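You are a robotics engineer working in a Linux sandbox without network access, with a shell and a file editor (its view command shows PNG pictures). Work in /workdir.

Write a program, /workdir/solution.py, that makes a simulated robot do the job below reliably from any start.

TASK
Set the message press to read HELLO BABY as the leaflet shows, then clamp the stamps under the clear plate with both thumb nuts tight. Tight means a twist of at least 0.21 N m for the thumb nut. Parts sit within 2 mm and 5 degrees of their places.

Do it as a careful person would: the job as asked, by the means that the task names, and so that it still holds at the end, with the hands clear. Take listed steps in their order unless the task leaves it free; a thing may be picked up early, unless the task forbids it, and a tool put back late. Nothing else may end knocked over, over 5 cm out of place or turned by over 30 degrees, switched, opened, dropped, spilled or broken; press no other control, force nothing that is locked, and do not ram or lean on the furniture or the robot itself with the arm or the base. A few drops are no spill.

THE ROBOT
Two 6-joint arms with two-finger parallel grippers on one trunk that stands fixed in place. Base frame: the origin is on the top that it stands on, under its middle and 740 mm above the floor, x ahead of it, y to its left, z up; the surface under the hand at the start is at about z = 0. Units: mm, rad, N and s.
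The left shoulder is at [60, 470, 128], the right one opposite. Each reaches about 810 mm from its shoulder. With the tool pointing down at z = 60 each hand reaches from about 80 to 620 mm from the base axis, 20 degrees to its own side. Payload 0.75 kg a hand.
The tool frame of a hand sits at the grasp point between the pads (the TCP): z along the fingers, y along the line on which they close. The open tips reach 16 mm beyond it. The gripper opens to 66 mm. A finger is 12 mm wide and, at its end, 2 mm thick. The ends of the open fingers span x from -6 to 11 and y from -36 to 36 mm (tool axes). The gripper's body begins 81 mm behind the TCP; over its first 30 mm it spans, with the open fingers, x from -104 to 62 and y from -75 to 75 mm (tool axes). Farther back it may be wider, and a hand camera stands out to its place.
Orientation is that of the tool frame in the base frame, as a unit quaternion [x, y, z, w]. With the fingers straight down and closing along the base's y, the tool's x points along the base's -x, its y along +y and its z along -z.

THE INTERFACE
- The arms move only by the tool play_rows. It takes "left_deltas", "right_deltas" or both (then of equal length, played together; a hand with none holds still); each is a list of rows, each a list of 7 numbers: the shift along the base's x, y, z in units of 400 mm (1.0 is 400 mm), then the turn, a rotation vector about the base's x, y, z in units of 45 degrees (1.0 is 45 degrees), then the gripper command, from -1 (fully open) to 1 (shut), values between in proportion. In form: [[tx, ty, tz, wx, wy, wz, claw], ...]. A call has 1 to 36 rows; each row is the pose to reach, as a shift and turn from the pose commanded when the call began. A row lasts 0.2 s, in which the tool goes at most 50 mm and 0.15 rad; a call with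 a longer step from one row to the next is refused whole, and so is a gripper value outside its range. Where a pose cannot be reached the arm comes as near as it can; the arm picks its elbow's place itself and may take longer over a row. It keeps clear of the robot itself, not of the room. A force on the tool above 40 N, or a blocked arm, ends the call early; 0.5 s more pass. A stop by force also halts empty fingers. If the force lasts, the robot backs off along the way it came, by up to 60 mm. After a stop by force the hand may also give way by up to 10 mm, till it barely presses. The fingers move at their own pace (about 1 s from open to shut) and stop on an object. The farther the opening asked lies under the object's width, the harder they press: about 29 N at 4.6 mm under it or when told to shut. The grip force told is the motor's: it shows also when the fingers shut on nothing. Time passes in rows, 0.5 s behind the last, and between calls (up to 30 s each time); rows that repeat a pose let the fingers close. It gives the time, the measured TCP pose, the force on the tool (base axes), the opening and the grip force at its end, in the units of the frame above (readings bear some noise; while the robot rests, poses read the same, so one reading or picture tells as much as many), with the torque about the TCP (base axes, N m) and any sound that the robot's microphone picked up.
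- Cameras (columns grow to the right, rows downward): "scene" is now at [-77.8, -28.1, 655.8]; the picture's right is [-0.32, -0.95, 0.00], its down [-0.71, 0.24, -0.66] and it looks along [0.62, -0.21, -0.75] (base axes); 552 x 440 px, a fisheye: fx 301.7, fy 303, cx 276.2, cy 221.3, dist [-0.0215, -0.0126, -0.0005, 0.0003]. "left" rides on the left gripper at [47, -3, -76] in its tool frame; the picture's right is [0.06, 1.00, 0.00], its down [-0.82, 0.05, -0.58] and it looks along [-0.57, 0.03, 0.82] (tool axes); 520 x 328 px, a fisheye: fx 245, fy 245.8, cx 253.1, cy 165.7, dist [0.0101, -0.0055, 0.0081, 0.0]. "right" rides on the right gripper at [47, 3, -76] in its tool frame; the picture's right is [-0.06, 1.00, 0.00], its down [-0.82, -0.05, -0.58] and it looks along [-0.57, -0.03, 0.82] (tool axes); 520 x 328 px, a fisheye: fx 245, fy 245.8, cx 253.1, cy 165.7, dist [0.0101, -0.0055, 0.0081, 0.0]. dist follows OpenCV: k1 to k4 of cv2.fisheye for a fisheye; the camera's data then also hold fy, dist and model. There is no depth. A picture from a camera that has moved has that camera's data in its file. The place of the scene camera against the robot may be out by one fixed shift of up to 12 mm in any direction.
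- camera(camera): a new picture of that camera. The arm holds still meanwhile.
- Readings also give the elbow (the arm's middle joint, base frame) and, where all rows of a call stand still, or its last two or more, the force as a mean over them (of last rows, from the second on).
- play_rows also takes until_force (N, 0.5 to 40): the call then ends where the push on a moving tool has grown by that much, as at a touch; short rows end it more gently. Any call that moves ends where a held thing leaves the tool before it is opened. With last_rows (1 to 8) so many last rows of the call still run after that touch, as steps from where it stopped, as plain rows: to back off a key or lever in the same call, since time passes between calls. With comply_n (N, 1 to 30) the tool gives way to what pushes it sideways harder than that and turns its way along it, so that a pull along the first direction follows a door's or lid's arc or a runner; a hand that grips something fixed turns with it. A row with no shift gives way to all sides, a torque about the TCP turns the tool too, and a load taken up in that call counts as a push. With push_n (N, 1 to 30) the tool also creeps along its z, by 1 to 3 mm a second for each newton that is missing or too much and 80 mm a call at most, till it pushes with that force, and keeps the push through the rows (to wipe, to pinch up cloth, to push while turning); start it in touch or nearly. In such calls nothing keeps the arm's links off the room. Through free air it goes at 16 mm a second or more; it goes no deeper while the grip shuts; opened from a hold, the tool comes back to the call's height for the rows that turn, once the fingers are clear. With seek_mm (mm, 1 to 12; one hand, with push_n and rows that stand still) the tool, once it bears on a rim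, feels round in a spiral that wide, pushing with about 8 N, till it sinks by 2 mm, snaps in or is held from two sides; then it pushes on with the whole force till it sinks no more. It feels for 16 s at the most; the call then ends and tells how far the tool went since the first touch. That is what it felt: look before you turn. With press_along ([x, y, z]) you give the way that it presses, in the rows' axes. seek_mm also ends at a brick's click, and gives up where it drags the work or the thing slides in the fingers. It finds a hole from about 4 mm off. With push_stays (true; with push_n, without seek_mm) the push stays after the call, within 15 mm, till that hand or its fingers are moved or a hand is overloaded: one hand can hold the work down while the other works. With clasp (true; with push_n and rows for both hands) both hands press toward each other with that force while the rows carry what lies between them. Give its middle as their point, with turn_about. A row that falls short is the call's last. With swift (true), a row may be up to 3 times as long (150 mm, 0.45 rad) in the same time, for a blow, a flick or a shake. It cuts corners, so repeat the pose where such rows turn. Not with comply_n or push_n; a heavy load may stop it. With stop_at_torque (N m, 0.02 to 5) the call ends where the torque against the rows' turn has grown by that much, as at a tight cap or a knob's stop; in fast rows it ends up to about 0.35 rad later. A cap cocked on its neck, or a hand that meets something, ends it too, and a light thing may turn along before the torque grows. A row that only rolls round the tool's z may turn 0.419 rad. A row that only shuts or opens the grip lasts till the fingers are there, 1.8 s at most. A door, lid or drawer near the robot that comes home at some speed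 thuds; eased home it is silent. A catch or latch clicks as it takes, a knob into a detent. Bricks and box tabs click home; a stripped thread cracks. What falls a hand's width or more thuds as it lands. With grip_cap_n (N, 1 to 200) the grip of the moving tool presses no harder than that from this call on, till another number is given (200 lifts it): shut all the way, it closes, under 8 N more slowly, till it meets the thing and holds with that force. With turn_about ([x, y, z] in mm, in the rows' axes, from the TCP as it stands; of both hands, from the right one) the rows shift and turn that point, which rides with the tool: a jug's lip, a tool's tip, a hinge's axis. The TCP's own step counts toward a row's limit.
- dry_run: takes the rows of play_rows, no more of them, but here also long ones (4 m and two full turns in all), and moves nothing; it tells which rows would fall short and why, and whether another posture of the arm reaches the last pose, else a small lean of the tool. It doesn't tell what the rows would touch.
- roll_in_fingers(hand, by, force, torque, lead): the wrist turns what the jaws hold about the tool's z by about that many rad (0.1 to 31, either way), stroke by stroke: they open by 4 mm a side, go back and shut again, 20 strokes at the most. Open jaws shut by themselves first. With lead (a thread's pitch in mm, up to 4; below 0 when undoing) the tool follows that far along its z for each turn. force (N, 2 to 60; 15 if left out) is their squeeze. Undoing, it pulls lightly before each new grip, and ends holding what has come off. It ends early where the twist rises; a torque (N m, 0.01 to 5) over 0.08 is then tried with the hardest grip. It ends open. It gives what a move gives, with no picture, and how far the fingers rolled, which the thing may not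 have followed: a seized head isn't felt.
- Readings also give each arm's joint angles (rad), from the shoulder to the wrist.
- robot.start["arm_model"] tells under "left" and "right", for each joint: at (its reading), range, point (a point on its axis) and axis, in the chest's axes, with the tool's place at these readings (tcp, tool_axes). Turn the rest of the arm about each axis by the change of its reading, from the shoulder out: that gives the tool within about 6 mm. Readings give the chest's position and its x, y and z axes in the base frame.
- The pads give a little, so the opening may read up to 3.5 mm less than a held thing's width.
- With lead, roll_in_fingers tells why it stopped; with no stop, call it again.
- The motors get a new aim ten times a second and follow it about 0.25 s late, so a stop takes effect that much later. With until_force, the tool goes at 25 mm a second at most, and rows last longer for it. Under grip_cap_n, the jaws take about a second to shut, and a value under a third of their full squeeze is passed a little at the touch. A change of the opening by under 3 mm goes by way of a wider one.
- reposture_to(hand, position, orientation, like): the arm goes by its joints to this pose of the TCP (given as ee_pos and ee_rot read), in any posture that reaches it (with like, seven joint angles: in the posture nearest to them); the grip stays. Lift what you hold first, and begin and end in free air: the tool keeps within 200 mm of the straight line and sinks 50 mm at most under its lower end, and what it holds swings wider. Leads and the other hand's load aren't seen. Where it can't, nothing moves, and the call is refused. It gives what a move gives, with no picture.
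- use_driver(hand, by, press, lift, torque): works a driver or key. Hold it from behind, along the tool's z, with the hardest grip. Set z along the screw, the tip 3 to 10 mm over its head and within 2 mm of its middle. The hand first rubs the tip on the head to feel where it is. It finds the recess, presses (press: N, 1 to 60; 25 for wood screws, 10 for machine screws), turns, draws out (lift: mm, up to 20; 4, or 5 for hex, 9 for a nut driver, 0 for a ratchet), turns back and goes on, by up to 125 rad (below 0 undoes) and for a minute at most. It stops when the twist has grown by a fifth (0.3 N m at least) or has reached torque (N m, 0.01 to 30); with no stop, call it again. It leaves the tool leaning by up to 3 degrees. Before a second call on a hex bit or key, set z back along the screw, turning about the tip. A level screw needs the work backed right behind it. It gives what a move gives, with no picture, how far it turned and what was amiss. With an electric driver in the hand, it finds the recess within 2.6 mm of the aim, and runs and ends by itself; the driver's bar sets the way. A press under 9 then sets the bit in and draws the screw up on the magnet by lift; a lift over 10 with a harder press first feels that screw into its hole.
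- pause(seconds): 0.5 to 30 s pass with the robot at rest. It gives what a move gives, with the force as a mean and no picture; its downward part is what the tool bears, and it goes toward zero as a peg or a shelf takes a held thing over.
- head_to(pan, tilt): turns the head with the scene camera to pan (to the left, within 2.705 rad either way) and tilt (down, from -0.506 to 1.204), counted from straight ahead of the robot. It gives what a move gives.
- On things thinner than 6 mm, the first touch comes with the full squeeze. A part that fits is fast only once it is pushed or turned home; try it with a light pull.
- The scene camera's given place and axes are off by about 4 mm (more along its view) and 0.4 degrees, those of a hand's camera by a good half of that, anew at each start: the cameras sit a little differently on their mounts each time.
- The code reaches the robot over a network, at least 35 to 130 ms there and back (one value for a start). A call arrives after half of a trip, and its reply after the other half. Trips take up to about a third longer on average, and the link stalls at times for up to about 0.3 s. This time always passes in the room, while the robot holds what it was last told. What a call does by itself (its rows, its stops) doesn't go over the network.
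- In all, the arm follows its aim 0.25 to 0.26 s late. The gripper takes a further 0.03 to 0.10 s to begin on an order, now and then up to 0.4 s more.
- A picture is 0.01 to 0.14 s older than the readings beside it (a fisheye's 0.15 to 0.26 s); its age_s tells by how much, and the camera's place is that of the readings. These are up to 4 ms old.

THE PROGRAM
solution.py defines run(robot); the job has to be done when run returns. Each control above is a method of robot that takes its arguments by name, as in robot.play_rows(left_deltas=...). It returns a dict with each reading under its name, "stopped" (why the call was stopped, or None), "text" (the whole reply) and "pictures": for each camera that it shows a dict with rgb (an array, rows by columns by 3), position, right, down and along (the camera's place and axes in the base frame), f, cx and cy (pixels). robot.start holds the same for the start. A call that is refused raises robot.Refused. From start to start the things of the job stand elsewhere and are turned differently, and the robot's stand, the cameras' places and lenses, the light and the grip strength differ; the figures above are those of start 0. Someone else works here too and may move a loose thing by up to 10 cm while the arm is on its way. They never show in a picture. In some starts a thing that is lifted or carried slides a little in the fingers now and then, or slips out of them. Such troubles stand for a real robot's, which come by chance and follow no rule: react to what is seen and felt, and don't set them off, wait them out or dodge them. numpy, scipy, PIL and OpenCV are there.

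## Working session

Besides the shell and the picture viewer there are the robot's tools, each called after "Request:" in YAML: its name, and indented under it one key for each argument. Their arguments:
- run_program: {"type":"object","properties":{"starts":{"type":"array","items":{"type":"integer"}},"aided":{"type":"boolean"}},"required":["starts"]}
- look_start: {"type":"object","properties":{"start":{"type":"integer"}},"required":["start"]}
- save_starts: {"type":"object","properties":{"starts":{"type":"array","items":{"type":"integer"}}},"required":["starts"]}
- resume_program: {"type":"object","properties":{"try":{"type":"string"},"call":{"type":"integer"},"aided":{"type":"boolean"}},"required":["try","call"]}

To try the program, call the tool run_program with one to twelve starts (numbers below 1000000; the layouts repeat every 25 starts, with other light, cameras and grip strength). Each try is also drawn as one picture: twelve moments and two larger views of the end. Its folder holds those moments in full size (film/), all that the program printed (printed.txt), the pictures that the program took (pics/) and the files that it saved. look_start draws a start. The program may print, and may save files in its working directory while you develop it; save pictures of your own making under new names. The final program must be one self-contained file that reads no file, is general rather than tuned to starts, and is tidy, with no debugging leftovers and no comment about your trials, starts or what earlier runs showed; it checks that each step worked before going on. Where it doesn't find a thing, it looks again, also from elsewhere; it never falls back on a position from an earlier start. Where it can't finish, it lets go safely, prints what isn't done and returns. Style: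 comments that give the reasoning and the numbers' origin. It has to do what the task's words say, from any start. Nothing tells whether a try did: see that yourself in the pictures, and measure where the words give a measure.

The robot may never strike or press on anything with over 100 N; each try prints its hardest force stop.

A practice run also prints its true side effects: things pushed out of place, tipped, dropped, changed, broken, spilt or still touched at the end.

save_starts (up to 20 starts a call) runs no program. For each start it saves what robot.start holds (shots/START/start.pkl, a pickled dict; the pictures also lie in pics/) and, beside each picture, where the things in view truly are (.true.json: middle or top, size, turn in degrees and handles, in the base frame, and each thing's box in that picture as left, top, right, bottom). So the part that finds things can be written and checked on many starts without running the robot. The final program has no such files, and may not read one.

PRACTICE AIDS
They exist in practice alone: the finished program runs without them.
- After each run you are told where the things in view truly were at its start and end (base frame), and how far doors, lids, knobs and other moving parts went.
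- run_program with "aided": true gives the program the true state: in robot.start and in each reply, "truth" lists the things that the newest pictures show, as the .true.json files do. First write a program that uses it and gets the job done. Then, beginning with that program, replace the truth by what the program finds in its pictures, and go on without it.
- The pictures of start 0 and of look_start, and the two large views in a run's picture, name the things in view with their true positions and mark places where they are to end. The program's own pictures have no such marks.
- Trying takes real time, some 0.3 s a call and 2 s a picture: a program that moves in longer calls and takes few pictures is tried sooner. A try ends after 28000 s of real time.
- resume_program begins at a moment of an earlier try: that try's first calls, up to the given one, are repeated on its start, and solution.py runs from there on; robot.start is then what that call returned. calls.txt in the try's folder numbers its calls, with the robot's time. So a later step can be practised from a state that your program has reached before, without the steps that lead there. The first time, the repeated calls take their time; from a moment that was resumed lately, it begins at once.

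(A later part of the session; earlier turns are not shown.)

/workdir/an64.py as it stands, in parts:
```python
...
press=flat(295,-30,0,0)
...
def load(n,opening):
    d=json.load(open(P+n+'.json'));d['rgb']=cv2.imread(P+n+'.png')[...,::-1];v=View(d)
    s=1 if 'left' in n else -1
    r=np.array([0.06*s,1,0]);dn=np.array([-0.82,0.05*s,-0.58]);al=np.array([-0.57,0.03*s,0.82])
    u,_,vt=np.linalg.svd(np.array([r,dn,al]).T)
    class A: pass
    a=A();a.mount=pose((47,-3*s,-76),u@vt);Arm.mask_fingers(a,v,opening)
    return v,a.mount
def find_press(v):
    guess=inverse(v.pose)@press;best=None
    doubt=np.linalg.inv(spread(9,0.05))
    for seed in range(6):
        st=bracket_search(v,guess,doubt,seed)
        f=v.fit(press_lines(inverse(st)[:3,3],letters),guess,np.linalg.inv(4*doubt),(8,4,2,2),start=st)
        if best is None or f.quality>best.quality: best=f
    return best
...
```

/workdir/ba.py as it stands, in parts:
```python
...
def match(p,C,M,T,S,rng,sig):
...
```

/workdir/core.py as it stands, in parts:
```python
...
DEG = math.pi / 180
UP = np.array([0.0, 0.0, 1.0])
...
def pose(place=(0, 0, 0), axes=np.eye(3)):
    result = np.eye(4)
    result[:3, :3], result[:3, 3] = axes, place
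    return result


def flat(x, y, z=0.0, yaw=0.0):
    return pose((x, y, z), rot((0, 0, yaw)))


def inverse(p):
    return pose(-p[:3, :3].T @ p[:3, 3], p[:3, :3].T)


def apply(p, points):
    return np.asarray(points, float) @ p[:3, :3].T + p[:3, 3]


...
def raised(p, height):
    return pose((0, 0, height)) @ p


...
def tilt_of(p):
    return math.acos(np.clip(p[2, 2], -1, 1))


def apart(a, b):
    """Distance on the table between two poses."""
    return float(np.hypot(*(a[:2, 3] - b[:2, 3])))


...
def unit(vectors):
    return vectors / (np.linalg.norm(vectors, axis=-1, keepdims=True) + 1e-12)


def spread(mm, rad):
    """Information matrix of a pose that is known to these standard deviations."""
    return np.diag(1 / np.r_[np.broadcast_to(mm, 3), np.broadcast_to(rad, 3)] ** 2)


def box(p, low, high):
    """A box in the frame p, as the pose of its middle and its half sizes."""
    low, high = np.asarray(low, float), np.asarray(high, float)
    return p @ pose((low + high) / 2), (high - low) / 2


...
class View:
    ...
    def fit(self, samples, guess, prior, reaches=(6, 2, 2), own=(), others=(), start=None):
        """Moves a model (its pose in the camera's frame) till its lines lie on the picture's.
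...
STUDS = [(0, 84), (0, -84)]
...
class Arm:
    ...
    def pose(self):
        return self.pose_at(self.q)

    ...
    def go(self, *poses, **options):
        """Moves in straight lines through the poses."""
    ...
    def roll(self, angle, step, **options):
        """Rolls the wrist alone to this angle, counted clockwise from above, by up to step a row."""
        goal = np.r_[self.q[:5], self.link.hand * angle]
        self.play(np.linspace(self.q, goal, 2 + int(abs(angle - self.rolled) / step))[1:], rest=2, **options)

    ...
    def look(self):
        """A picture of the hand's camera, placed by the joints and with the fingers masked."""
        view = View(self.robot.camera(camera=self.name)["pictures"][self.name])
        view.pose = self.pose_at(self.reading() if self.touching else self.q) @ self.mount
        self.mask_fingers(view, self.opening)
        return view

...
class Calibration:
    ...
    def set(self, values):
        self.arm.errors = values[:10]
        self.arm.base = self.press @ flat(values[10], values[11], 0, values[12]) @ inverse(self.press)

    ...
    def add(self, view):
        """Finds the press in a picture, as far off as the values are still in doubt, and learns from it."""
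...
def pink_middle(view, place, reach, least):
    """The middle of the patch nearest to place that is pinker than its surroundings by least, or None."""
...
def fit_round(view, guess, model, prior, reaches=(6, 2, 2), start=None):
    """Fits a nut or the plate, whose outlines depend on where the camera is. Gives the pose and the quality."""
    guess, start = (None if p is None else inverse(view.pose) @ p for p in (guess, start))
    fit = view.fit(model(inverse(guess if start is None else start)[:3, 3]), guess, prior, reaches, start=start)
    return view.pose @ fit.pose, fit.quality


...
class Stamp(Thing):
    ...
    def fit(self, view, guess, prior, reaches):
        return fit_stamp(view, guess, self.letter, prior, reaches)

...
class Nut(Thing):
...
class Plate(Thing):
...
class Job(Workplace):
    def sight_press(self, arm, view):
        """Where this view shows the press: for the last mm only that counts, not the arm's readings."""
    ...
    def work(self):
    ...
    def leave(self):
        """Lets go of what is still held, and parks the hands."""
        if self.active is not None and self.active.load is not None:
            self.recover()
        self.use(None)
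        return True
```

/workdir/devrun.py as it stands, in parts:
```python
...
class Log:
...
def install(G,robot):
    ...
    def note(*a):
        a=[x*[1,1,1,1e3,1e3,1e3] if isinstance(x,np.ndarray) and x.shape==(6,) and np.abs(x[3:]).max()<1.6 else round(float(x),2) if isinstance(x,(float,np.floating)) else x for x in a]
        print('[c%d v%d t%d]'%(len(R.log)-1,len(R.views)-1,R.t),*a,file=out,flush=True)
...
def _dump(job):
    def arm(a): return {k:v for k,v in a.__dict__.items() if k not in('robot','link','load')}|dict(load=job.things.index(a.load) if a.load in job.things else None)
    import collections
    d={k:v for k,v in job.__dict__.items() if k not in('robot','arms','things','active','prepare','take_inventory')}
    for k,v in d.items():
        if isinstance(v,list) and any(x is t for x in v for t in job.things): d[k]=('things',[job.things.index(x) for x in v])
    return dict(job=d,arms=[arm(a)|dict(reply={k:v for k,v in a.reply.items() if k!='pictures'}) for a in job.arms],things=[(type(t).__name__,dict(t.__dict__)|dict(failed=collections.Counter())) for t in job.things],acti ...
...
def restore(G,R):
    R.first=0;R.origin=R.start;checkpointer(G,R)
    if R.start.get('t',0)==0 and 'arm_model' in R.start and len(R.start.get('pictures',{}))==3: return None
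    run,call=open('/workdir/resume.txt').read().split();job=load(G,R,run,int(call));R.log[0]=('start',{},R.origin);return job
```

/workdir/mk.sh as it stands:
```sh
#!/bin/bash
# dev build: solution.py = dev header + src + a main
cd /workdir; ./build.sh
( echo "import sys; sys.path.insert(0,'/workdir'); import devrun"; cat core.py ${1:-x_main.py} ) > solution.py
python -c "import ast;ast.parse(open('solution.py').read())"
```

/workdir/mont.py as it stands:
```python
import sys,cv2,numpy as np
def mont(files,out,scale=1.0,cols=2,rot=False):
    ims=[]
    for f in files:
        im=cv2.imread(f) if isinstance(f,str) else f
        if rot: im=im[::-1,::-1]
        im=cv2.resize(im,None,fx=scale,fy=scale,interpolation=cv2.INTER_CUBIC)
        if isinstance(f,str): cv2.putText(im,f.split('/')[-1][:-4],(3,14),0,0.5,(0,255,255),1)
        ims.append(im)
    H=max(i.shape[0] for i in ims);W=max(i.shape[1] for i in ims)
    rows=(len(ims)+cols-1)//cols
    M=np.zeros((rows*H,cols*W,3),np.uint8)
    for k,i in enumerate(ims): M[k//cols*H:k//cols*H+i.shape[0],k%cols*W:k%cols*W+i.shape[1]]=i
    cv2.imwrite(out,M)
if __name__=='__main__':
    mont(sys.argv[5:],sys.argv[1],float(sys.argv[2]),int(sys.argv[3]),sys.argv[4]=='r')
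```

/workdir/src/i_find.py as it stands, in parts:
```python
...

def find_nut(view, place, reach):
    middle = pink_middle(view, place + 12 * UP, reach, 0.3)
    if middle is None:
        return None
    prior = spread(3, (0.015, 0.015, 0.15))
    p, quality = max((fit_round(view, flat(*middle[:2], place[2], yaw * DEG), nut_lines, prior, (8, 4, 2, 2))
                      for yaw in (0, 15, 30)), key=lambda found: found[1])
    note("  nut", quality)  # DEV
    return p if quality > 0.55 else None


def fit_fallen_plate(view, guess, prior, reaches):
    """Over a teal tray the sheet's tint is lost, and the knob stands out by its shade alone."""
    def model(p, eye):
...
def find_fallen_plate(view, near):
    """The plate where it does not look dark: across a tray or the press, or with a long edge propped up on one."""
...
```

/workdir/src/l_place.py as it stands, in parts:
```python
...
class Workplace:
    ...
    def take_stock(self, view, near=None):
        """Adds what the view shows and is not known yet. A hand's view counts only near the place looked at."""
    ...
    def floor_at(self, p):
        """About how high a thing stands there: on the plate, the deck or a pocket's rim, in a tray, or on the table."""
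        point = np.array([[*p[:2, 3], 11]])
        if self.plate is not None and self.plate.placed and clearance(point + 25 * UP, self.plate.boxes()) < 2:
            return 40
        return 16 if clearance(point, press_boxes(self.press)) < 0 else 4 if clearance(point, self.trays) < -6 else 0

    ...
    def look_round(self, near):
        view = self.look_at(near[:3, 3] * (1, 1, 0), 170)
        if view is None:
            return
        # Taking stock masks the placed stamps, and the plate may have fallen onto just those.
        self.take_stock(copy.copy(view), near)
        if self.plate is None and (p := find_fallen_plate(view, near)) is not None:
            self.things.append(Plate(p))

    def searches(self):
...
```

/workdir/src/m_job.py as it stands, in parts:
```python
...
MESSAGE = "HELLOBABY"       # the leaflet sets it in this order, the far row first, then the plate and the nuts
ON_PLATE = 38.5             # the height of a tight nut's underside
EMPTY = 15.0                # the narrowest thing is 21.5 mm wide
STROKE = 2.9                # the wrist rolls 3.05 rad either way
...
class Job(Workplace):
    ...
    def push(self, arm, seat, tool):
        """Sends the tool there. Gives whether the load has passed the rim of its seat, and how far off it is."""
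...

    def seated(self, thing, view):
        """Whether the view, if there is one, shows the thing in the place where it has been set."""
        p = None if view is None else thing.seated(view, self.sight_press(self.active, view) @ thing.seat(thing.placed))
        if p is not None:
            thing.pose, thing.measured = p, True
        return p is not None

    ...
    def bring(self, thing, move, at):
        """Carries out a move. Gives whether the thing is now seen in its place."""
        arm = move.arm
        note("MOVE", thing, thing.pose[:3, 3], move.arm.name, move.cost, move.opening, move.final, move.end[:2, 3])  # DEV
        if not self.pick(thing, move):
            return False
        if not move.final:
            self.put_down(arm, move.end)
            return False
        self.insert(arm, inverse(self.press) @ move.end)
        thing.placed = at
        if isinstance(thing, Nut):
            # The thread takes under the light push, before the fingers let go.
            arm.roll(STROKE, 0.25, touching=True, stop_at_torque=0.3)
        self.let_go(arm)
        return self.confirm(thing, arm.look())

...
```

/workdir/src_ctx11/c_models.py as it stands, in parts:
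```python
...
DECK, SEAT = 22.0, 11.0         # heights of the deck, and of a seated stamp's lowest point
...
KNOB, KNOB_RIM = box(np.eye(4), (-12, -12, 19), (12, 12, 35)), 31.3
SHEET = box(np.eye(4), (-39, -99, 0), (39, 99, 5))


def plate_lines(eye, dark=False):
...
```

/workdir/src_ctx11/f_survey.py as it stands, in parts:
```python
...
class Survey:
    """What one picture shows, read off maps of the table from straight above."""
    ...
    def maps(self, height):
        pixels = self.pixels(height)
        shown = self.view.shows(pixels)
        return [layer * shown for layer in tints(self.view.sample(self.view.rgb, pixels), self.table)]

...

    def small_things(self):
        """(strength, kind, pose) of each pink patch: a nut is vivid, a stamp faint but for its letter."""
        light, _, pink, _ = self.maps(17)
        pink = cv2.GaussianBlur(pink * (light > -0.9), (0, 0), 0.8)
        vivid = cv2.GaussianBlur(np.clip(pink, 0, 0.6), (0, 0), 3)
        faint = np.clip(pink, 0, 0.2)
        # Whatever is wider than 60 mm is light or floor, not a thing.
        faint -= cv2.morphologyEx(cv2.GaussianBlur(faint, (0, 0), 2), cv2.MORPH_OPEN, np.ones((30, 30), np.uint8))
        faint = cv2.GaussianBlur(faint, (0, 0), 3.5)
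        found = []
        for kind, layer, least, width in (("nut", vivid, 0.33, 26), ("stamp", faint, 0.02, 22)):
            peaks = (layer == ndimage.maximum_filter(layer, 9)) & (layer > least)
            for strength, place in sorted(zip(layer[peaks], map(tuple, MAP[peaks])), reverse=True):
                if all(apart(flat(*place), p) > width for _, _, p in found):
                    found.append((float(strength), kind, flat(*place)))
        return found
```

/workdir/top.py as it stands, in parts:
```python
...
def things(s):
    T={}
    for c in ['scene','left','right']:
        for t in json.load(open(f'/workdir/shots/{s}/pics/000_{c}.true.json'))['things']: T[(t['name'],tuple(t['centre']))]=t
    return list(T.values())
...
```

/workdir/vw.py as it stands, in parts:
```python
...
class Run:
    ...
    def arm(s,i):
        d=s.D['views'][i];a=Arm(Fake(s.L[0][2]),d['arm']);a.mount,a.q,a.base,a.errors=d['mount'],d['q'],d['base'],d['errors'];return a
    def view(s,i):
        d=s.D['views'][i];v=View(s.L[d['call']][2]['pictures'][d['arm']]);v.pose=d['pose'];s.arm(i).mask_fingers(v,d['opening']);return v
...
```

```bash
cd /workdir; cat > an66.py <<'E'
from vw import *
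import glob,re
rows=[]
for f in sorted(glob.glob('runs/02[568]*/notes.txt')):
    d=f.split('/')[1]
    try: R=Run(d)
    except Exception: continue
    N=open(f).read().split('\n');C=pickle.load(open(f'runs/{d}/check.pkl','rb'))['C']
    for i,l in enumerate(N):
        m=re.match(r'\[c(\d+) v(\d+) t\d+\]   nut ([\d.]+)',l)
        if not m: continue
        c,v=int(m[1]),R.view(int(m[2]))
        ks=sorted(C);k=next((x for x in ks if x>=c),ks[-1]);k0=max(x for x in ks if x<=c)
        cand=[st['pose'][:3,3] for kk in (k0,k) for n,st in C[kk]['things'] if n=='Nut']
        rg=[x for x in N[i:i+4] if 'regrip' in x and f'v{m[2]} ' in x.replace(' t',' t')] or [x for x in N[i:i+8] if 'regrip' in x][:1]
        cand+= [apply(R.press,(*at,45.4)) for at in STUDS]
        ang=[np.arccos(unit(apply(inverse(v.pose),p))[2]) for p in cand]
        p0=cand[int(np.argmin(ang))].copy()
        if p0[2]>30 and rg: p0[2]=float(rg[0].split('regrip')[1].replace('[',' ').replace(']',' ').split()[2])+1
        mid=pink_middle(v,p0+12*UP,18,0.3)
        if mid is None: continue
        r=[max((fit_round(v,flat(*mid[:2],p0[2],y*DEG),nut_lines,spread(3,(le,le,0.15)),(8,4,2,2)) for y in (0,15,30)),key=lambda x:x[1]) for le in (0.015,0.15)]
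        rows.append((d,int(m[2]),float(m[3]),r[0][1],r[1][1],tilt_of(r[1][0])/DEG,p0[2]))
pickle.dump(rows,open('v/nutrows.pkl','wb'))
a=np.array([r[2:] for r in rows]);print(len(a));print(np.percentile(np.c_[a,a[:,2]-a[:,1]],[0,1,5,50,95,99,100],axis=0))
for r in rows:
    if r[4]-r[3]>0.08 or r[3]<0.7: print(r[:2],np.array(r[2:]))
E
time python an66.py
```

```text
Traceback (most recent call last):
  File "/workdir/an66.py", line 8, in <module>
    N=open(f).read().split('\n');C=pickle.load(open(f'runs/{d}/check.pkl','rb'))['C']
                                               ~~~~^^^^^^^^^^^^^^^^^^^^^^^^^^^^
FileNotFoundError: [Errno 2] No such file or directory: 'runs/025_start112/check.pkl'

real	0m0.935s
user	0m0.519s
sys	0m0.164s
```

```bash
cd /workdir; ls runs/*/check.pkl | tr '\n' ' '; ls runs/025_start123; sed -i 's#N=open(f).read().split(.\\n.);C=pickle#if not os.path.exists(f"runs/{d}/check.pkl"): continue\n    N=open(f).read().split("\\n");C=pickle#' an66.py; time python an66.py
```

```text
runs/013_start13/check.pkl runs/013_start3/check.pkl runs/014_start13/check.pkl runs/015_start26/check.pkl runs/015_start27/check.pkl runs/015_start31/check.pkl runs/015_start44/check.pkl runs/016_start25/check.pkl runs/016_start29/check.pkl runs/016_start30/check.pkl runs/016_start33/check.pkl runs/016_start34/check.pkl runs/016_start35/check.pkl runs/016_start36/check.pkl runs/016_start37/check.pkl runs/016_start39/check.pkl runs/016_start40/check.pkl runs/016_start41/check.pkl runs/016_start42/check.pkl runs/017_start28/check.pkl runs/017_start32/check.pkl runs/017_start35/check.pkl runs/017_start38/check.pkl runs/017_start41/check.pkl runs/017_start42/check.pkl runs/017_start43/check.pkl runs/017_start45/check.pkl runs/017_start46/check.pkl runs/017_start47/check.pkl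 runs/017_start48/check.pkl runs/017_start49/check.pkl runs/018_start58/check.pkl runs/018_start59/check.pkl runs/018_start60/check.pkl runs/018_start61/check.pkl runs/018_start66/check.pkl runs/018_start67/check.pkl runs/018_start70/check.pkl runs/018_start71/check.pkl runs/018_start72/check.pkl runs/018_start74/check.pkl runs/019_start50/check.pkl runs/019_start51/check.pkl runs/019_start52/check.pkl runs/019_start54/check.pkl runs/019_start55/check.pkl runs/019_start56/check.pkl runs/019_start57/check.pkl runs/019_start62/check.pkl runs/019_start63/check.pkl runs/019_start64/check.pkl runs/021_start50/check.pkl runs/021_start51/check.pkl runs/021_start52/check.pkl runs/021_start54/check.pkl runs/021_start55/check.pkl runs/021_start56/check.pkl runs/021_start57/check.pkl runs/021_start62/check.pkl runs/021_start63/check.pkl runs/021_start64/check.pkl runs/026_start130/check.pkl runs/026_start131/check.pkl runs/026_start132/check.pkl runs/026_start133/check.pkl runs/026_start134/check.pkl runs/026_start135/check.pkl runs/026_start51/check.pkl runs/026_start56/check.pkl runs/026_start62/check.pkl runs/026_start63/check.pkl runs/027_start62/check.pkl runs/028_start136/check.pkl runs/028_start137/check.pkl runs/028_start138/check.pkl runs/028_start139/check.pkl runs/028_start140/check.pkl runs/028_start141/check.pkl runs/028_start142/check.pkl runs/028_start143/check.pkl runs/028_start144/check.pkl runs/028_start145/check.pkl runs/029_start138/check.pkl runs/030_start138/check.pkl calls.txt
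film
film.png
log.pkl
notes.txt
pics
printed.txt
solution.py
views.pkl
421
[[ 0.78  0.8   0.79  0.03  0.   -0.02]
 [ 0.81  0.81  0.83  0.09  0.   -0.01]
 [ 0.84  0.85  0.85  0.21  0.07 -0.01]
 [ 0.9   0.9   0.9   0.72 42.    0.  ]
 [ 0.94  0.94  0.95  2.05 45.63  0.01]
 [ 0.95  0.95  0.96  3.3  46.01  0.03]
 [ 0.96  0.97  0.97  6.37 46.27  0.05]]
real	1m2.187s
user	1m0.284s
sys	0m1.188s
```

```bash
cd /workdir; cp -r src src_031; python - <<'E'
def sub(f,a,b):
    s=open(f).read(); assert s.count(a)==1,(f,a,s.count(a)); open(f,'w').write(s.replace(a,b))
sub('src/i_find.py','''def find_nut(view, place, reach):
    middle = pink_middle(view, place + 12 * UP, reach, 0.3)
    if middle is None:
        return None
    prior = spread(3, (0.015, 0.015, 0.15))
    p, quality = max((fit_round(view, flat(*middle[:2], place[2], yaw * DEG), nut_lines, prior, (8, 4, 2, 2))
                      for yaw in (0, 15, 30)), key=lambda found: found[1])
    note("  nut", quality)  # DEV
    return p if quality > 0.55 else None
''','''def find_nut(view, place, reach):
    """A nut may lean on the tip of a stud, but the freer fit has to do clearly better than the level one."""
    middle, fits = pink_middle(view, place + 12 * UP, reach, 0.3), []
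    if middle is None:
        return None
    for yaw, (lean, handicap) in itertools.product((0, 15, 30), ((0.015, 0), (0.15, 0.07))):
        guess, prior = flat(*middle[:2], place[2], yaw * DEG), spread(3, (lean, lean, 0.15))
        p, quality = fit_round(view, guess, nut_lines, prior, (8, 4, 2, 2))
        fits.append((quality - handicap, p))
    score, p = max(fits, key=lambda fit: fit[0])
    note("  nut", score, tilt_of(p) / DEG)  # DEV
    return p if score > 0.55 else None
''')
sub('src/f_survey.py','''    def small_things(self):
        """(strength, kind, pose) of each pink patch: a nut is vivid, a stamp faint but for its letter."""
        light, _, pink, _ = self.maps(17)
''','''    def small_things(self, floor=0):
        """(strength, kind, pose) of each pink patch: a nut is vivid, a stamp faint but for its letter."""
        light, _, pink, _ = self.maps(floor + 17)
''')
sub('src/l_place.py','''        # Taking stock masks the placed stamps, and the plate may have fallen onto just those.
        self.take_stock(copy.copy(view), near)
        if self.plate is None and (p := find_fallen_plate(view, near)) is not None:
            self.things.append(Plate(p))
''','''        # Taking stock masks the placed things, and the plate or a nut may have fallen onto just those.
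        self.take_stock(copy.copy(view), near)
        if self.plate is None and (p := find_fallen_plate(view, near)) is not None:
            self.things.append(Plate(p))
        for strength, kind, p in Survey(view).small_things(ON_PLATE):
            known = any(isinstance(thing, Nut) and apart(p, thing.pose) < 20 for thing in self.things)
            if kind == "nut" and not known and self.floor_at(p) > DECK:
                self.things.append(Nut(raised(p, Nut.height), strength))
''')
sub('src/m_job.py','''ON_PLATE = 38.5             # the height of a tight nut's underside
''','')
sub('src/c_models.py','''SHEET = box(np.eye(4), (-39, -99, 0), (39, 99, 5))
''','''SHEET = box(np.eye(4), (-39, -99, 0), (39, 99, 5))
ON_PLATE = 38.5         # the height of the seated plate's top, and so of a tight nut's underside
''')
sub('src/m_job.py','''            # The thread takes under the light push, before the fingers let go.
            arm.roll(STROKE, 0.25, touching=True, stop_at_torque=0.3)
''','''            self.start_thread(arm)
''')
sub('src/m_job.py','''    def seated(self, thing, view):
        """Whether the view''','''    def start_thread(self, arm):
        """The thread takes only under a push. Without one, the joints' creep may lift the nut as the wrist rolls."""
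        for _ in range(4):
            note("  bear", arm.reply[arm.name + "_ft_force"][2], arm.held_up)  # DEV
            if not arm.bears:
                arm.go(raised(arm.pose, -2), touching=True)
        arm.roll(STROKE, 0.25, touching=True, stop_at_torque=0.3)
        note("  rolled", arm.reply[arm.name + "_ft_force"][2], arm.held_up)  # DEV

    def seated(self, thing, view):
        """Whether the view''')
E
./build.sh; cat > an67.py <<'E'
from an64 import *
core.note=lambda *a:print('   ',*a)
for n,o in [('352_right',35),('356_left',66),('358_left',66),('360_left',66),('362_left',66),('365_left',66),('368_left',66),('374_left',41),('376_left',41),('380_left',66),('382_left',66),('449_right',35),('534_left',66),('537_left',66),('540_left',66)]:
    v,m=load(n,o);f=find_press(v)
    if f.quality>0.5: v.pose=inverse(f.pose)
    else: v.pose=inverse(press)@v.pose
    at=np.array([0,84,45.4]) if n[0]<'5' else np.array([170-295,95,0.])
    print(n,round(f.quality,2));p=find_nut(v,at,18)
    if p is not None: print('   ',p[:3,3],p[:2,2]/DEG)
    if n in('380_left','360_left','449_right'):
        v.pose=press@v.pose
        print('   survey',[(round(s,2),k,(inverse(press)@p)[:2,3]) for s,k,p in Survey(v).small_things(ON_PLATE) if k=='nut'])
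E
python an67.py
```

```text
352_right 0.76
      nut 0.5390786132197944 10.374612082268586
356_left 0.82
      nut 0.8921924618082391 14.422958669599248
    [-2.82 85.4  48.92] [-9.5  10.65]
358_left 0.86
      nut 0.6487703224359764 16.50136194873193
    [-3.15 87.71 50.52] [ -5.78 -15.21]
360_left 0.91
      nut 0.890882607400604 15.306328145149745
    [-1.97 85.39 47.71] [-11.85   9.4 ]
   survey [(0.56, 'nut', array([-3., 86.])), (0.51, 'nut', array([265.,  56.]))]
362_left 0.9
      nut 0.6592195899578308 14.720893210370633
    [-3.79 88.   49.65] [  1.3 -14.5]
365_left 0.81
      nut 0.8768935193187946 16.731578293655474
    [-1.78 85.   49.25] [-12.6   10.64]
368_left 0.87
      nut 0.8777353952656788 7.249473747844201
    [-3.78 87.53 48.86] [-5.97  4.07]
374_left 0.82
      nut 0.8842302429114923 13.808027670328517
    [-2.6  85.77 49.03] [-10.98   8.15]
376_left 0.73
      nut 0.8596938873221298 15.743694225057268
    [-2.25 85.11 48.86] [-10.33  11.62]
380_left 0.83
      nut 0.8909485742782481 12.897818239935223
    [-2.75 85.88 48.36] [-9.48  8.58]
   survey [(0.56, 'nut', array([-3., 86.])), (0.54, 'nut', array([249., -16.])), (0.53, 'nut', array([ 237., -138.]))]
382_left 0.78
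      nut 0.8599765769118262 18.22821496042908
    [-2.32 85.05 49.33] [-12.31  13.03]
449_right 0.73
      nut 0.8909261926395627 0.12767636701859203
    [ 0.65 83.34 43.39] [ 0.06 -0.12]
   survey [(0.56, 'nut', array([ 1., 84.])), (0.54, 'nut', array([-31.,  98.]))]
534_left 0.36
      nut 0.29982607780595394 0.17630260661924899
537_left 0.73
      nut 0.29623964715621076 0.1939469363041566
540_left 0.67
      nut 0.2916662294472806 0.3655029271435768
```

```bash
cd /workdir; sed -i 's/self.things.append(Nut(raised(p, Nut.height), strength))/self.things.append(Nut(raised(p, ON_PLATE + 5), strength))/' src/l_place.py; cat > x_perch.py <<'E'


def run(robot):
    """dev: lets each nut go once on the tip of its stud, to practise the recovery"""
    R,_,save=devrun.install(globals(),robot);job=None
    rng=np.random.default_rng();done=set()
    start=Job.start_thread
    def start2(self,arm):
        at=arm.load.placed
        if at in done: return start(self,arm)
        done.add(at)
        up=raised(arm.pose,arm.held_up+6.5);a=rng.uniform(0,6.28);r=rng.uniform(1.5,2.8)
        arm.go(up,touching=True);arm.go(pose((r*math.cos(a),r*math.sin(a),-1))@up,touching=True)
        v=arm.look();there=inverse(self.sight_press(arm,v))@v.pose@inverse(arm.mount)@arm.held
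        note("PERCHED",there[:3,3]);print("(perched",np.round(there[:3,3],1),")")
    Job.start_thread=start2
    try:
        job=devrun.restore(globals(),R)
        if job is None: job=Job(R)
        else: job.prepare=job.take_inventory=lambda:True;job.set_message=lambda:True
        try:
            job.work();print("DONE")
        except Unfinished as reason:
            print("not done:",reason)
        job.leave()
    finally: save(job)
E
./mk.sh x_perch.py; for r in 028_start136 028_start139 028_start140 028_start141 028_start143 026_start130 026_start134; do echo $r $(grep -B1 -m1 "MOVE nut" runs/$r/notes.txt | cut -c1-100); done
```

```text
028_start136 [c316 v105 t472] checkpoint 316 [c316 v105 t472] MOVE nut [ 399.54 -217.3 0.08] right 5.88 41.4 False [320. -20.]
028_start139 [c467 v145 t700] checkpoint 467 [c467 v145 t700] MOVE nut [ 408.26 -512.45 0.12] right 0.49 41.4 True [296.14 -57.84]
028_start140 [c297 v96 t455] checkpoint 297 [c297 v96 t455] MOVE nut [ 75.46 -162.97 0.15] right 0.46 41.4 True [282.71 -45.76]
028_start141 [c314 v100 t501] checkpoint 314 [c314 v100 t501] MOVE nut [ 278.5 -112.24 0.09] right 5.66 41.4 False [320. -20.]
028_start143 [c278 v91 t409] checkpoint 278 [c278 v91 t409] MOVE nut [ 389.43 -159.55 0.11] right 5.66 41.4 False [360. 0.]
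026_start130 [c280 v92 t421] checkpoint 280 [c280 v92 t421] MOVE nut [ 290.17 -163.59 0.18] right 5.72 41.4 False [320. -20.]
026_start134 [c404 v127 t622] checkpoint 404 [c404 v127 t622] MOVE nut [ 350.47 -200.88 0.07] right 1.06 41.4 True [237.91 58.95]
```

```bash
cd /workdir; python - <<'E'
s=open('devrun.py').read()
a="""run,call=open('/workdir/resume.txt').read().split();"""
b="""run,call=min((l.split() for l in open('/workdir/resume.txt') if l.strip()),key=lambda x:abs(max(a['reply']['t'] for a in pickle.load(open(f'/workdir/runs/{x[0]}/check.pkl','rb'))['C'][int(x[1])]['arms'])-R.start['t']));"""
assert a in s; open('devrun.py','w').write(s.replace(a,b))
E
printf "028_start140 297\n026_start134 404\n028_start143 278\n028_start141 314\n" > resume.txt
```

```text
(no output)
```

Request:
resume_program:
  try: "028_start140"
  call: 297

```text
start 140: the program crashed; ended at 456 s after 0 calls; force stops 0; side effects: none; picture: runs/035_start140/film.png
truly, at the start (base frame, mm): letter b stamp middle [432.0, -14.0, 11.0], turned 167.0 degrees; letter o stamp middle [176.0, 64.0, 11.0], turned -51.0 degrees; letter y stamp middle [172.0, 119.0, 11.0], turned -148.0 degrees; letter l stamp middle [428.0, 85.0, 11.0], turned 171.0 degrees; letter a stamp middle [429.0, -83.0, 11.0], turned -46.0 degrees; letter e stamp middle [405.0, -488.0, 11.0], turned 116.0 degrees; letter l stamp middle [440.0, -217.0, 11.0], turned 5.0 degrees; letter h stamp middle [373.0, -250.0, 11.0], turned -167.0 degrees; letter b stamp middle [136.0, -316.0, 11.0], turned -114.0 degrees; clamp plate middle [372.0, 234.0, 18.0], turned -5.0 degrees; thumb nut middle [480.0, 42.0, 8.0], turned -174.0 degrees; thumb nut middle [86.0, -163.0, 8.0], turned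 76.0 degrees; letter f stamp middle [258.0, 57.0, 15.0], turned -90.0 degrees; press frame middle [295.0, -130.0, 28.0], turned -90.0 degrees; letter r stamp middle [312.0, -317.0, 15.0], turned -90.0 degrees; letter v stamp middle [258.0, -365.0, 15.0], turned -90.0 degrees
truly, at the end (base frame, mm): letter b stamp middle [273.0, -143.0, 22.0], turned -90.0 degrees; letter o stamp middle [316.0, -182.0, 22.0], turned -90.0 degrees; letter y stamp middle [272.0, -169.0, 22.0], turned -90.0 degrees; letter l stamp middle [316.0, -157.0, 22.0], turned -90.0 degrees; letter a stamp middle [272.0, -118.0, 22.0], turned -90.0 degrees; letter e stamp middle [316.0, -105.0, 22.0], turned -90.0 degrees; letter l stamp middle [316.0, -130.0, 22.0], turned -90.0 degrees; letter h stamp middle [316.0, -80.0, 22.0], turned -90.0 degrees; letter b stamp middle [272.0, -92.0, 22.0], turned -90.0 degrees; clamp plate middle [294.0, -131.0, 51.0], turned -90.0 degrees; thumb nut middle [480.0, 42.0, 8.0], turned -174.0 degrees; thumb nut middle [86.0, -163.0, 8.0], turned 76.0 degrees; press frame middle [294.0, -131.0, 28.0], turned -90.0 degrees; letter r stamp middle [312.0, -317.0, 15.0], turned -90.0 degrees; letter f stamp middle [258.0, 57.0, 15.0], turned -90.0 degrees; letter v stamp middle [258.0, -365.0, 15.0], turned -90.0 degrees
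Traceback (most recent call last):
  File "solution.py", line 2131, in run
    job.work();print("DONE")
    ~~~~~~~~^^
  File "solution.py", line 2095, in work
    self.persist(self.prepare, 4, "the press could not be made out")
    ~~~~~~~~~~~~^^^^^^^^^^^^^^^^^^^^^^^^^^^^^^^^^^^^^^^^^^^^^^^^^^^^
  File "solution.py", line 2009, in persist
    checkpoint(self)  # DEV
    ~~~~~~~~~~^^^^^^
  File "/workdir/devrun.py", line 37, in checkpoint
    C[len(R.log)-1+R.first]=pickle.loads(pickle.dumps(_dump(job)));pickle.dump(dict(C=C,start=R.origin),open('check.pkl','wb'));G['note']('checkpoint',len(R.log)-1+R.first)
                                         ~~~~~~~~~~~~^^^^^^^^^^^^
AttributeError: Can't get local object 'run.<locals>.<lambda>'
```

Request:
resume_program:
  try: "028_start143"
  call: 278

```text
start 143: the program crashed; ended at 410 s after 0 calls; force stops 0; side effects: none; picture: runs/036_start143/film.png
truly, at the start (base frame, mm): letter b stamp middle [378.0, 154.0, 11.0], turned 178.0 degrees; letter o stamp middle [272.0, 380.0, 11.0], turned 0.0 degrees; letter y stamp middle [390.0, 95.0, 11.0], turned -120.0 degrees; letter l stamp middle [431.0, 24.0, 11.0], turned 102.0 degrees; letter a stamp middle [363.0, -5.0, 11.0], turned 121.0 degrees; letter e stamp middle [197.0, -328.0, 11.0], turned 43.0 degrees; letter l stamp middle [371.0, -351.0, 11.0], turned 53.0 degrees; letter h stamp middle [336.0, -141.0, 11.0], turned 63.0 degrees; letter b stamp middle [363.0, -286.0, 11.0], turned -68.0 degrees; clamp plate middle [358.0, 336.0, 18.0], turned -85.0 degrees; thumb nut middle [396.0, -160.0, 8.0], turned -53.0 degrees; thumb nut middle [351.0, -235.0, 8.0], turned 120.0 degrees; letter r stamp middle [262.0, -167.0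, 15.0], turned -90.0 degrees; letter f stamp middle [208.0, 207.0, 15.0], turned -90.0 degrees; letter v stamp middle [208.0, -215.0, 15.0], turned -90.0 degrees; press frame middle [245.0, 20.0, 28.0], turned -90.0 degrees
truly, at the end (base frame, mm): letter b stamp middle [223.0, 58.0, 22.0], turned -90.0 degrees; letter o stamp middle [268.0, -31.0, 22.0], turned -90.0 degrees; letter y stamp middle [224.0, -19.0, 22.0], turned -90.0 degrees; letter l stamp middle [268.0, -6.0, 22.0], turned -90.0 degrees; letter a stamp middle [224.0, 32.0, 22.0], turned -90.0 degrees; letter e stamp middle [268.0, 45.0, 22.0], turned -90.0 degrees; letter l stamp middle [268.0, 20.0, 22.0], turned -90.0 degrees; letter h stamp middle [267.0, 71.0, 22.0], turned -90.0 degrees; letter b stamp middle [224.0, 7.0, 22.0], turned -90.0 degrees; clamp plate middle [245.0, 19.0, 51.0], turned -90.0 degrees; thumb nut middle [396.0, -160.0, 8.0], turned -53.0 degrees; thumb nut middle [351.0, -235.0, 8.0], turned 120.0 degrees; press frame middle [245.0, 20.0, 28.0], turned -90.0 degrees; letter r stamp middle [262.0, -167.0, 15.0], turned -90.0 degrees; letter f stamp middle [208.0, 207.0, 15.0], turned -90.0 degrees; letter v stamp middle [208.0, -215.0, 15.0], turned -90.0 degrees
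Traceback (most recent call last):
  File "solution.py", line 2131, in run
    job.work();print("DONE")
    ~~~~~~~~^^
  File "solution.py", line 2095, in work
    self.persist(self.prepare, 4, "the press could not be made out")
    ~~~~~~~~~~~~^^^^^^^^^^^^^^^^^^^^^^^^^^^^^^^^^^^^^^^^^^^^^^^^^^^^
  File "solution.py", line 2009, in persist
    checkpoint(self)  # DEV
    ~~~~~~~~~~^^^^^^
  File "/workdir/devrun.py", line 37, in checkpoint
    C[len(R.log)-1+R.first]=pickle.loads(pickle.dumps(_dump(job)));pickle.dump(dict(C=C,start=R.origin),open('check.pkl','wb'));G['note']('checkpoint',len(R.log)-1+R.first)
                                         ~~~~~~~~~~~~^^^^^^^^^^^^
AttributeError: Can't get local object 'run.<locals>.<lambda>'
```

Request:
resume_program:
  try: "028_start141"
  call: 314

```text
start 141: the program crashed; ended at 502 s after 0 calls; force stops 0; side effects: none; picture: runs/037_start141/film.png
truly, at the start (base frame, mm): letter b stamp middle [30.0, 149.0, 11.0], turned -79.0 degrees; letter o stamp middle [-37.0, 373.0, 11.0], turned -78.0 degrees; letter y stamp middle [260.0, 442.0, 11.0], turned -65.0 degrees; letter l stamp middle [338.0, 144.0, 11.0], turned 74.0 degrees; letter a stamp middle [55.0, 213.0, 11.0], turned 166.0 degrees; letter e stamp middle [80.0, -100.0, 11.0], turned -21.0 degrees; letter l stamp middle [353.0, -106.0, 11.0], turned -82.0 degrees; letter h stamp middle [96.0, 0.0, 11.0], turned 120.0 degrees; letter b stamp middle [333.0, -233.0, 11.0], turned -129.0 degrees; clamp plate middle [310.0, 303.0, 18.0], turned -75.0 degrees; thumb nut middle [425.0, -175.0, 8.0], turned -86.0 degrees; thumb nut middle [284.0, -111.0, 8.0], turned 133.0 degrees; letter f stamp middle [158.0, 257.0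, 15.0], turned -90.0 degrees; letter v stamp middle [158.0, -165.0, 15.0], turned -90.0 degrees; leaflet middle [510.0, 78.0, 133.0], turned -96.0 degrees; press frame middle [195.0, 70.0, 28.0], turned -90.0 degrees
truly, at the end (base frame, mm): letter b stamp middle [173.0, 108.0, 22.0], turned -90.0 degrees; letter o stamp middle [217.0, 18.0, 22.0], turned -89.0 degrees; letter y stamp middle [173.0, 31.0, 22.0], turned -90.0 degrees; letter l stamp middle [216.0, 70.0, 22.0], turned -90.0 degrees; letter a stamp middle [173.0, 83.0, 22.0], turned -90.0 degrees; letter e stamp middle [217.0, 95.0, 22.0], turned -90.0 degrees; letter l stamp middle [217.0, 44.0, 22.0], turned -90.0 degrees; letter h stamp middle [216.0, 121.0, 22.0], turned 90.0 degrees; letter b stamp middle [173.0, 57.0, 22.0], turned -90.0 degrees; clamp plate middle [195.0, 70.0, 51.0], turned -90.0 degrees; thumb nut middle [425.0, -175.0, 8.0], turned -86.0 degrees; thumb nut middle [284.0, -111.0, 8.0], turned 133.0 degrees; press frame middle [194.0, 69.0, 28.0], turned -90.0 degrees; letter r stamp middle [212.0, -117.0, 15.0], turned -90.0 degrees; letter f stamp middle [158.0, 257.0, 15.0], turned -90.0 degrees; letter v stamp middle [158.0, -165.0, 15.0], turned -90.0 degrees
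Traceback (most recent call last):
  File "solution.py", line 2131, in run
    job.work();print("DONE")
    ~~~~~~~~^^
  File "solution.py", line 2095, in work
    self.persist(self.prepare, 4, "the press could not be made out")
    ~~~~~~~~~~~~^^^^^^^^^^^^^^^^^^^^^^^^^^^^^^^^^^^^^^^^^^^^^^^^^^^^
  File "solution.py", line 2009, in persist
    checkpoint(self)  # DEV
    ~~~~~~~~~~^^^^^^
  File "/workdir/devrun.py", line 37, in checkpoint
    C[len(R.log)-1+R.first]=pickle.loads(pickle.dumps(_dump(job)));pickle.dump(dict(C=C,start=R.origin),open('check.pkl','wb'));G['note']('checkpoint',len(R.log)-1+R.first)
                                         ~~~~~~~~~~~~^^^^^^^^^^^^
AttributeError: Can't get local object 'run.<locals>.<lambda>'
```

```bash
cd /workdir; sed -i "s/'prepare','take_inventory')}/'prepare','take_inventory','set_message')}/" devrun.py; grep -c set_message devrun.py
```

```text
1
```

Request:
resume_program:
  try: "028_start141"
  call: 314

```text
start 141: the program ran to its end; ended at 1278 s after 455 calls; force stops 0; side effects: none; picture: runs/038_start141/film.png
truly, at the start (base frame, mm): letter b stamp middle [30.0, 149.0, 11.0], turned -79.0 degrees; letter o stamp middle [-37.0, 373.0, 11.0], turned -78.0 degrees; letter y stamp middle [260.0, 442.0, 11.0], turned -65.0 degrees; letter l stamp middle [338.0, 144.0, 11.0], turned 74.0 degrees; letter a stamp middle [55.0, 213.0, 11.0], turned 166.0 degrees; letter e stamp middle [80.0, -100.0, 11.0], turned -21.0 degrees; letter l stamp middle [353.0, -106.0, 11.0], turned -82.0 degrees; letter h stamp middle [96.0, 0.0, 11.0], turned 120.0 degrees; letter b stamp middle [333.0, -233.0, 11.0], turned -129.0 degrees; clamp plate middle [310.0, 303.0, 18.0], turned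 -75.0 degrees; thumb nut middle [425.0, -175.0, 8.0], turned -86.0 degrees; thumb nut middle [284.0, -111.0, 8.0], turned 133.0 degrees; letter f stamp middle [158.0, 257.0, 15.0], turned -90.0 degrees; letter v stamp middle [158.0, -165.0, 15.0], turned -90.0 degrees; leaflet middle [510.0, 78.0, 133.0], turned -96.0 degrees; press frame middle [195.0, 70.0, 28.0], turned -90.0 degrees
truly, at the end (base frame, mm): letter b stamp middle [173.0, 108.0, 22.0], turned -90.0 degrees; letter o stamp middle [217.0, 18.0, 22.0], turned -90.0 degrees; letter y stamp middle [172.0, 31.0, 22.0], turned -90.0 degrees; letter l stamp middle [216.0, 70.0, 22.0], turned -90.0 degrees; letter a stamp middle [173.0, 83.0, 22.0], turned -91.0 degrees; letter e stamp middle [217.0, 95.0, 22.0], turned -90.0 degrees; letter l stamp middle [217.0, 44.0, 22.0], turned -90.0 degrees; letter h stamp middle [217.0, 121.0, 22.0], turned 90.0 degrees; letter b stamp middle [173.0, 57.0, 22.0], turned -90.0 degrees; clamp plate middle [195.0, 70.0, 51.0], turned -90.0 degrees; thumb nut middle [202.0, -5.0, 50.0], turned 121.0 degrees; thumb nut middle [195.0, 154.0, 46.0], turned 133.0 degrees; letter f stamp middle [158.0, 257.0, 15.0], turned -90.0 degrees; letter v stamp middle [158.0, -165.0, 15.0], turned -90.0 degrees; letter r stamp middle [212.0, -117.0, 15.0], turned -90.0 degrees
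(perched [ 0.  86.8 51. ] )
the nut is not seen in its place
the nut at y = 84 withstands 0.40 N m
(perched [ -0.7 -82.1  51.8] )
the nut is not seen in its place
the nut is no longer where it was
the nut is no longer where it was
the nut is no longer where it was
the nut is no longer where it was
the nut is no longer where it was
the nut is no longer where it was
the nut is no longer where it was
the nut is no longer where it was
the nut is no longer where it was
the nut is no longer where it was
the nut is no longer where it was
the nut is no longer where it was
the nut is no longer where it was
the nut is no longer where it was
the nut is no longer where it was
the nut is no longer where it was
the nut is no longer where it was
the nut is no longer where it was
the nut is no longer where it was
the nut is no longer where it was
the nut is no longer where it was
not done: the nut is not in its place
```

```bash
cd /workdir; grep -vE "twist|lower|  press|  load" runs/038_start141/notes.txt | cut -c1-200 | sed -n 1,150p
```

```text
[c0 v-1 t0] checkpoint 314
[c0 v-1 t0] checkpoint 314
[c0 v-1 t0] checkpoint 314
[c0 v-1 t0] checkpoint 314
[c0 v-1 t0] checkpoint 314
[c0 v-1 t0] checkpoint 314
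[c0 v-1 t0] MOVE nut [ 278.5  -112.24    0.09] right 5.66 41.4 False [320. -20.]
[c4 v0 t541]   nut 0.94 0.37
[c4 v0 t541] measure nut [ -1.32  -0.76   1.34   2.64 -11.72   4.9 ]
[c8 v0 t546] gripped nut 25.2 -3.26
[c14 v2 t555]   down 1 2.46
[c17 v2 t558] checkpoint 331
[c17 v2 t558] MOVE nut [320.59 -18.31   3.26] left 0.52 41.4 True [185.69 151.44]
[c21 v3 t591]   nut 0.9 0.22
[c21 v3 t591] measure nut [-2.06 -0.55 -2.39 -1.61  5.3   7.92]
[c25 v3 t597] gripped nut 25.4 -0.23
[c30 v5 t603] attempt 0 27.23
[c32 v6 t605] insert [-0.04 -0.61  3.73 -2.62 -6.89  6.69] 4.0
[c34 v7 t606] insert [  0.54   0.47   0.33  10.28 -15.7    7.03] 2.62
[c36 v8 t607] insert [  0.55   0.59   0.44  16.07 -14.     8.15] 2.62
[c39 v9 t610] PERCHED [ 0.01 86.76 51.01]
[c42 v10 t613]   nut 0.85 11.87
[c42 v10 t613] seated? nut [   0.77    3.95    3.45 -198.79  -62.95    0.  ]
[c44 v11 t615]   nut 0.76 13.62
[c44 v11 t615] seated? nut [   0.4     3.79    4.2  -226.64  -69.89    0.  ]
[c46 v12 t621]   nut 0.61 14.88
[c46 v12 t621] seated? nut [  0.5    6.34   3.42 259.55 -79.26   0.  ]
[c46 v12 t621] checkpoint 360
[c48 v13 t623] stock [('nut', [186.0, 150.0], 0.584), ('stamp', [662.0, 376.0], 0.027), ('stamp', [666.0, -194.0], 0.021), ('stamp', [-80.0, 72.0], 0.025), ('stamp', [180.0, -50.0], 0.027), ('stamp', 
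[c50 v14 t625]   nut 0.65 13.97
[c50 v14 t625] measure nut [   4.67    4.76    3.98  195.19 -168.7     2.92]
[c52 v15 t627]   upright L L 0.66 0.28 0.33
[c52 v15 t627]   upright L Y 0.44 0.27 0.42
[c52 v15 t627] measure stamp None
[c52 v15 t627] measure nut None
[c54 v16 t631]   upright L L 0.5 0.25 0.3
[c54 v16 t631]   upright L L 0.46 0.38 10.79
[c54 v16 t631] measure stamp None
[c54 v16 t631] measure nut None
[c56 v17 t633] measure stamp None
[c56 v17 t633] measure nut None
[c58 v18 t635] measure stamp None
[c58 v18 t635] measure nut None
[c60 v19 t637] measure stamp None
[c60 v19 t637] measure nut None
[c60 v19 t637] MOVE nut [185.87 157.1   49.24] left 0.69 41.4 True [185.69 151.44]
[c63 v20 t644]   nut 0.8 0.95
[c63 v20 t644] measure nut [   0.73    0.9    -0.77 -196.14  165.07   21.76]
[c65 v21 t646]   nut 0.82 14.51
[c65 v21 t646] measure nut [  -1.4    -2.65   -0.78 -207.39  117.88   -1.75]
[c69 v21 t653] gripped nut 25.5 -0.96
[c74 v23 t658] attempt 0 26.26
[c76 v24 t660] insert [ 0.53  0.4   0.41  9.58 -8.57  0.09] 0.66
[c78 v25 t661] insert [  0.6    0.47   0.52  13.26 -12.77   2.16] 1.35
[c78 v25 t661]   bear 4.7 1.35
[c79 v25 t662]   bear 9.2 3.34
[c79 v25 t662]   bear 9.2 3.34
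[c79 v25 t662]   bear 9.2 3.34
[c80 v25 t666]   rolled 10.4 2.69
[c83 v26 t670]   nut 0.92 0.05
[c83 v26 t670] seated? nut [ 0.25 -0.34  0.   10.64  1.59  0.  ]
[c87 v27 t682]   nut 0.89 0.3
[c87 v27 t682] measure nut [  1.5   -0.45  -0.11  -2.87  -4.62 -11.97]
[c91 v27 t688] regrip [ 0.24 83.84 44.43] 0.31 10.92 25.2 -2.59 0.02
[c96 v28 t701]   nut 0.91 0.31
[c96 v28 t701] measure nut [-0.58  0.31 -0.24  4.54 -0.   21.77]
[c100 v28 t707] regrip [ 0.26 83.76 43.33] 0.13 12.19 25.1 -2.6 -0.9
[c105 v29 t719]   nut 0.92 0.12
[c105 v29 t719] measure nut [-0.45 -0.26 -0.73 -1.46  3.04 -4.01]
[c109 v29 t725] regrip [ 0.06 83.58 43.31] 0.93 11.95 25.4 -2.59 0.09
[c114 v30 t738]   nut 0.9 0.34
[c114 v30 t738] measure nut [ 0.61 -0.65 -1.11 -1.09 -4.01 15.81]
[c118 v30 t744] regrip [ 0.11 83.66 42.27] 0.53 12.73 25.2 -2.62 -0.8
[c123 v31 t757]   nut 0.91 0.33
[c123 v31 t757] measure nut [ -0.21  -0.14  -1.13   1.56   0.36 -13.95]
[c127 v31 t762] regrip [ 0.16 83.64 41.59] 0.54 12.02 25.2 -2.6 -0.13
[c132 v32 t776]   nut 0.9 0.06
[c132 v32 t776] measure nut [-0.78 -0.02 -1.05 -1.42  4.4   3.39]
[c136 v32 t781] regrip [-0.03 83.59 40.66] 1.03 12.22 25.3 -2.59 -1.55
[c145 v33 t801]   nut 0.89 0.08
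[c145 v33 t801] measure nut [-0.29  0.24 -0.81  0.23 -0.34 10.72]
[c149 v33 t807] regrip [ 0.13 83.65 39.77] 0.72 12.62 25.2 -2.61 -0.96
[c160 v33 t826] checkpoint 474
[c160 v33 t826] checkpoint 474
[c160 v33 t826] MOVE nut [ 419.83 -174.62    0.18] right 6.31 41.4 False [ 300. -100.]
[c164 v34 t866]   nut 0.94 0.77
[c164 v34 t866] measure nut [  0.41   0.23   1.66 -22.71  11.36 -16.21]
[c168 v34 t872] gripped nut 25.3 0.26
[c174 v36 t884]   down 1 1.46
[c177 v36 t888] checkpoint 491
[c177 v36 t888] MOVE nut [ 300.02 -101.28    0.44] right 0.1 41.4 True [186.57 -16.56]
[c180 v37 t893]   nut 0.94 0.25
[c180 v37 t893] measure nut [  1.09  -0.21   0.8   -1.09   2.7  -10.83]
[c184 v37 t898] gripped nut 24.8 -1.36
[c189 v39 t904] attempt 0 26.36
[c191 v40 t906] insert [ 0.33  0.58  0.5  13.1  -8.23  0.39] -0.07
[c193 v41 t907] insert [ 0.32  0.64  0.57 16.79 -9.56  0.41] 1.6
[c196 v42 t909] PERCHED [ -0.75 -82.06  51.79]
[c199 v43 t913] seated? nut [inf inf inf inf inf inf]
[c201 v44 t915] seated? nut [inf inf inf inf inf inf]
[c203 v45 t918] seated? nut [inf inf inf inf inf inf]
[c203 v45 t918] checkpoint 517
[c205 v46 t920] stock [('nut', [187.0, -17.0], 0.587), ('stamp', [662.0, 376.0], 0.027), ('stamp', [666.0, -194.0], 0.021), ('stamp', [-80.0, 72.0], 0.025), ('stamp', [180.0, -50.0], 0.027), ('stamp',
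[c207 v47 t922]   nut 0.41 0.4
[c207 v47 t922] measure nut None
[c209 v48 t925]   nut 0.26 0.2
[c209 v48 t925] measure nut None
[c212 v49 t928]   upright L L 0.58 0.25 0.09
[c212 v49 t928]   upright L L 0.58 0.26 0.09
[c212 v49 t928] measure stamp None
[c212 v49 t928] measure nut None
[c214 v50 t934]   nut 0.55 6.46
[c214 v50 t934] measure nut [  -9.06  -11.43   -2.06 -109.36  -21.67  315.62]
[c217 v51 t946]   upright L L 0.62 0.44 10.82
[c217 v51 t946]   upright L L 0.6 0.51 11.08
[c217 v51 t946] measure stamp None
[c217 v51 t946] measure nut None
[c219 v52 t949]   upright L L 0.61 0.34 0.3
[c219 v52 t949]   upright L L 0.61 0.34 0.53
[c219 v52 t949] measure stamp None
[c219 v52 t949] measure nut None
[c221 v53 t951]   upright L L 0.5 0.26 0.19
[c221 v53 t951]   upright L L 0.48 0.26 0.41
[c221 v53 t951] measure stamp None
[c221 v53 t951] measure nut None
[c221 v53 t951] MOVE nut [195.9   -5.67  43.23] left 0.17 41.4 True [186.57 -16.56]
[c224 v54 t956]   nut 0.55 7.94
[c224 v54 t956] measure nut None
[c224 v54 t956] TROUBLE the nut is no longer where it was
[c226 v54 t959] checkpoint 540
[c228 v55 t961] stock [('stamp', [662.0, 376.0], 0.027), ('stamp', [666.0, -194.0], 0.021), ('stamp', [-80.0, 72.0], 0.025), ('stamp', [180.0, -50.0], 0.027), ('stamp', [240.0, 18.0], 0.027), ('stamp'
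[c230 v56 t964]   upright L L 0.62 0.45 0.31
[c230 v56 t964]   upright L L 0.62 0.45 0.62
[c230 v56 t964] measure stamp None
[c230 v56 t964] measure nut None
[c232 v57 t966]   nut 0.63 13.46
[c232 v57 t966] measure nut [   0.65   -1.08    2.02 -223.65  -74.12 -277.14]
[c232 v57 t966] MOVE nut [194.65  -7.08  45.52] left 0.65 41.4 True [186.57 -16.56]
[c235 v58 t970]   nut 0.5 18.02
[c235 v58 t970] measure nut None
[c235 v58 t970] TROUBLE the nut is no longer where it was
[c237 v58 t973] checkpoint 551
[c239 v59 t975] stock [('stamp', [662.0, 376.0], 0.027), ('stamp', [666.0, -194.0], 0.021), ('stamp', [-80.0, 72.0], 0.025), ('stamp', [180.0, -50.0], 0.027), ('stamp', [240.0, 18.0], 0.027), ('stamp'
[c241 v60 t977]   upright L L 0.63 0.47 0.41
[c241 v60 t977]   upright L L 0.64 0.47 0.93
[c241 v60 t977] measure stamp None
[c241 v60 t977] measure nut None
[c243 v61 t980]   nut 0.62 13.23
[c243 v61 t980] measure nut [   0.22   -1.23    2.42 -221.3   -68.53 -275.48]
[c243 v61 t980] MOVE nut [194.22  -7.23  45.92] left 0.62 41.4 True [186.57 -16.56]
```

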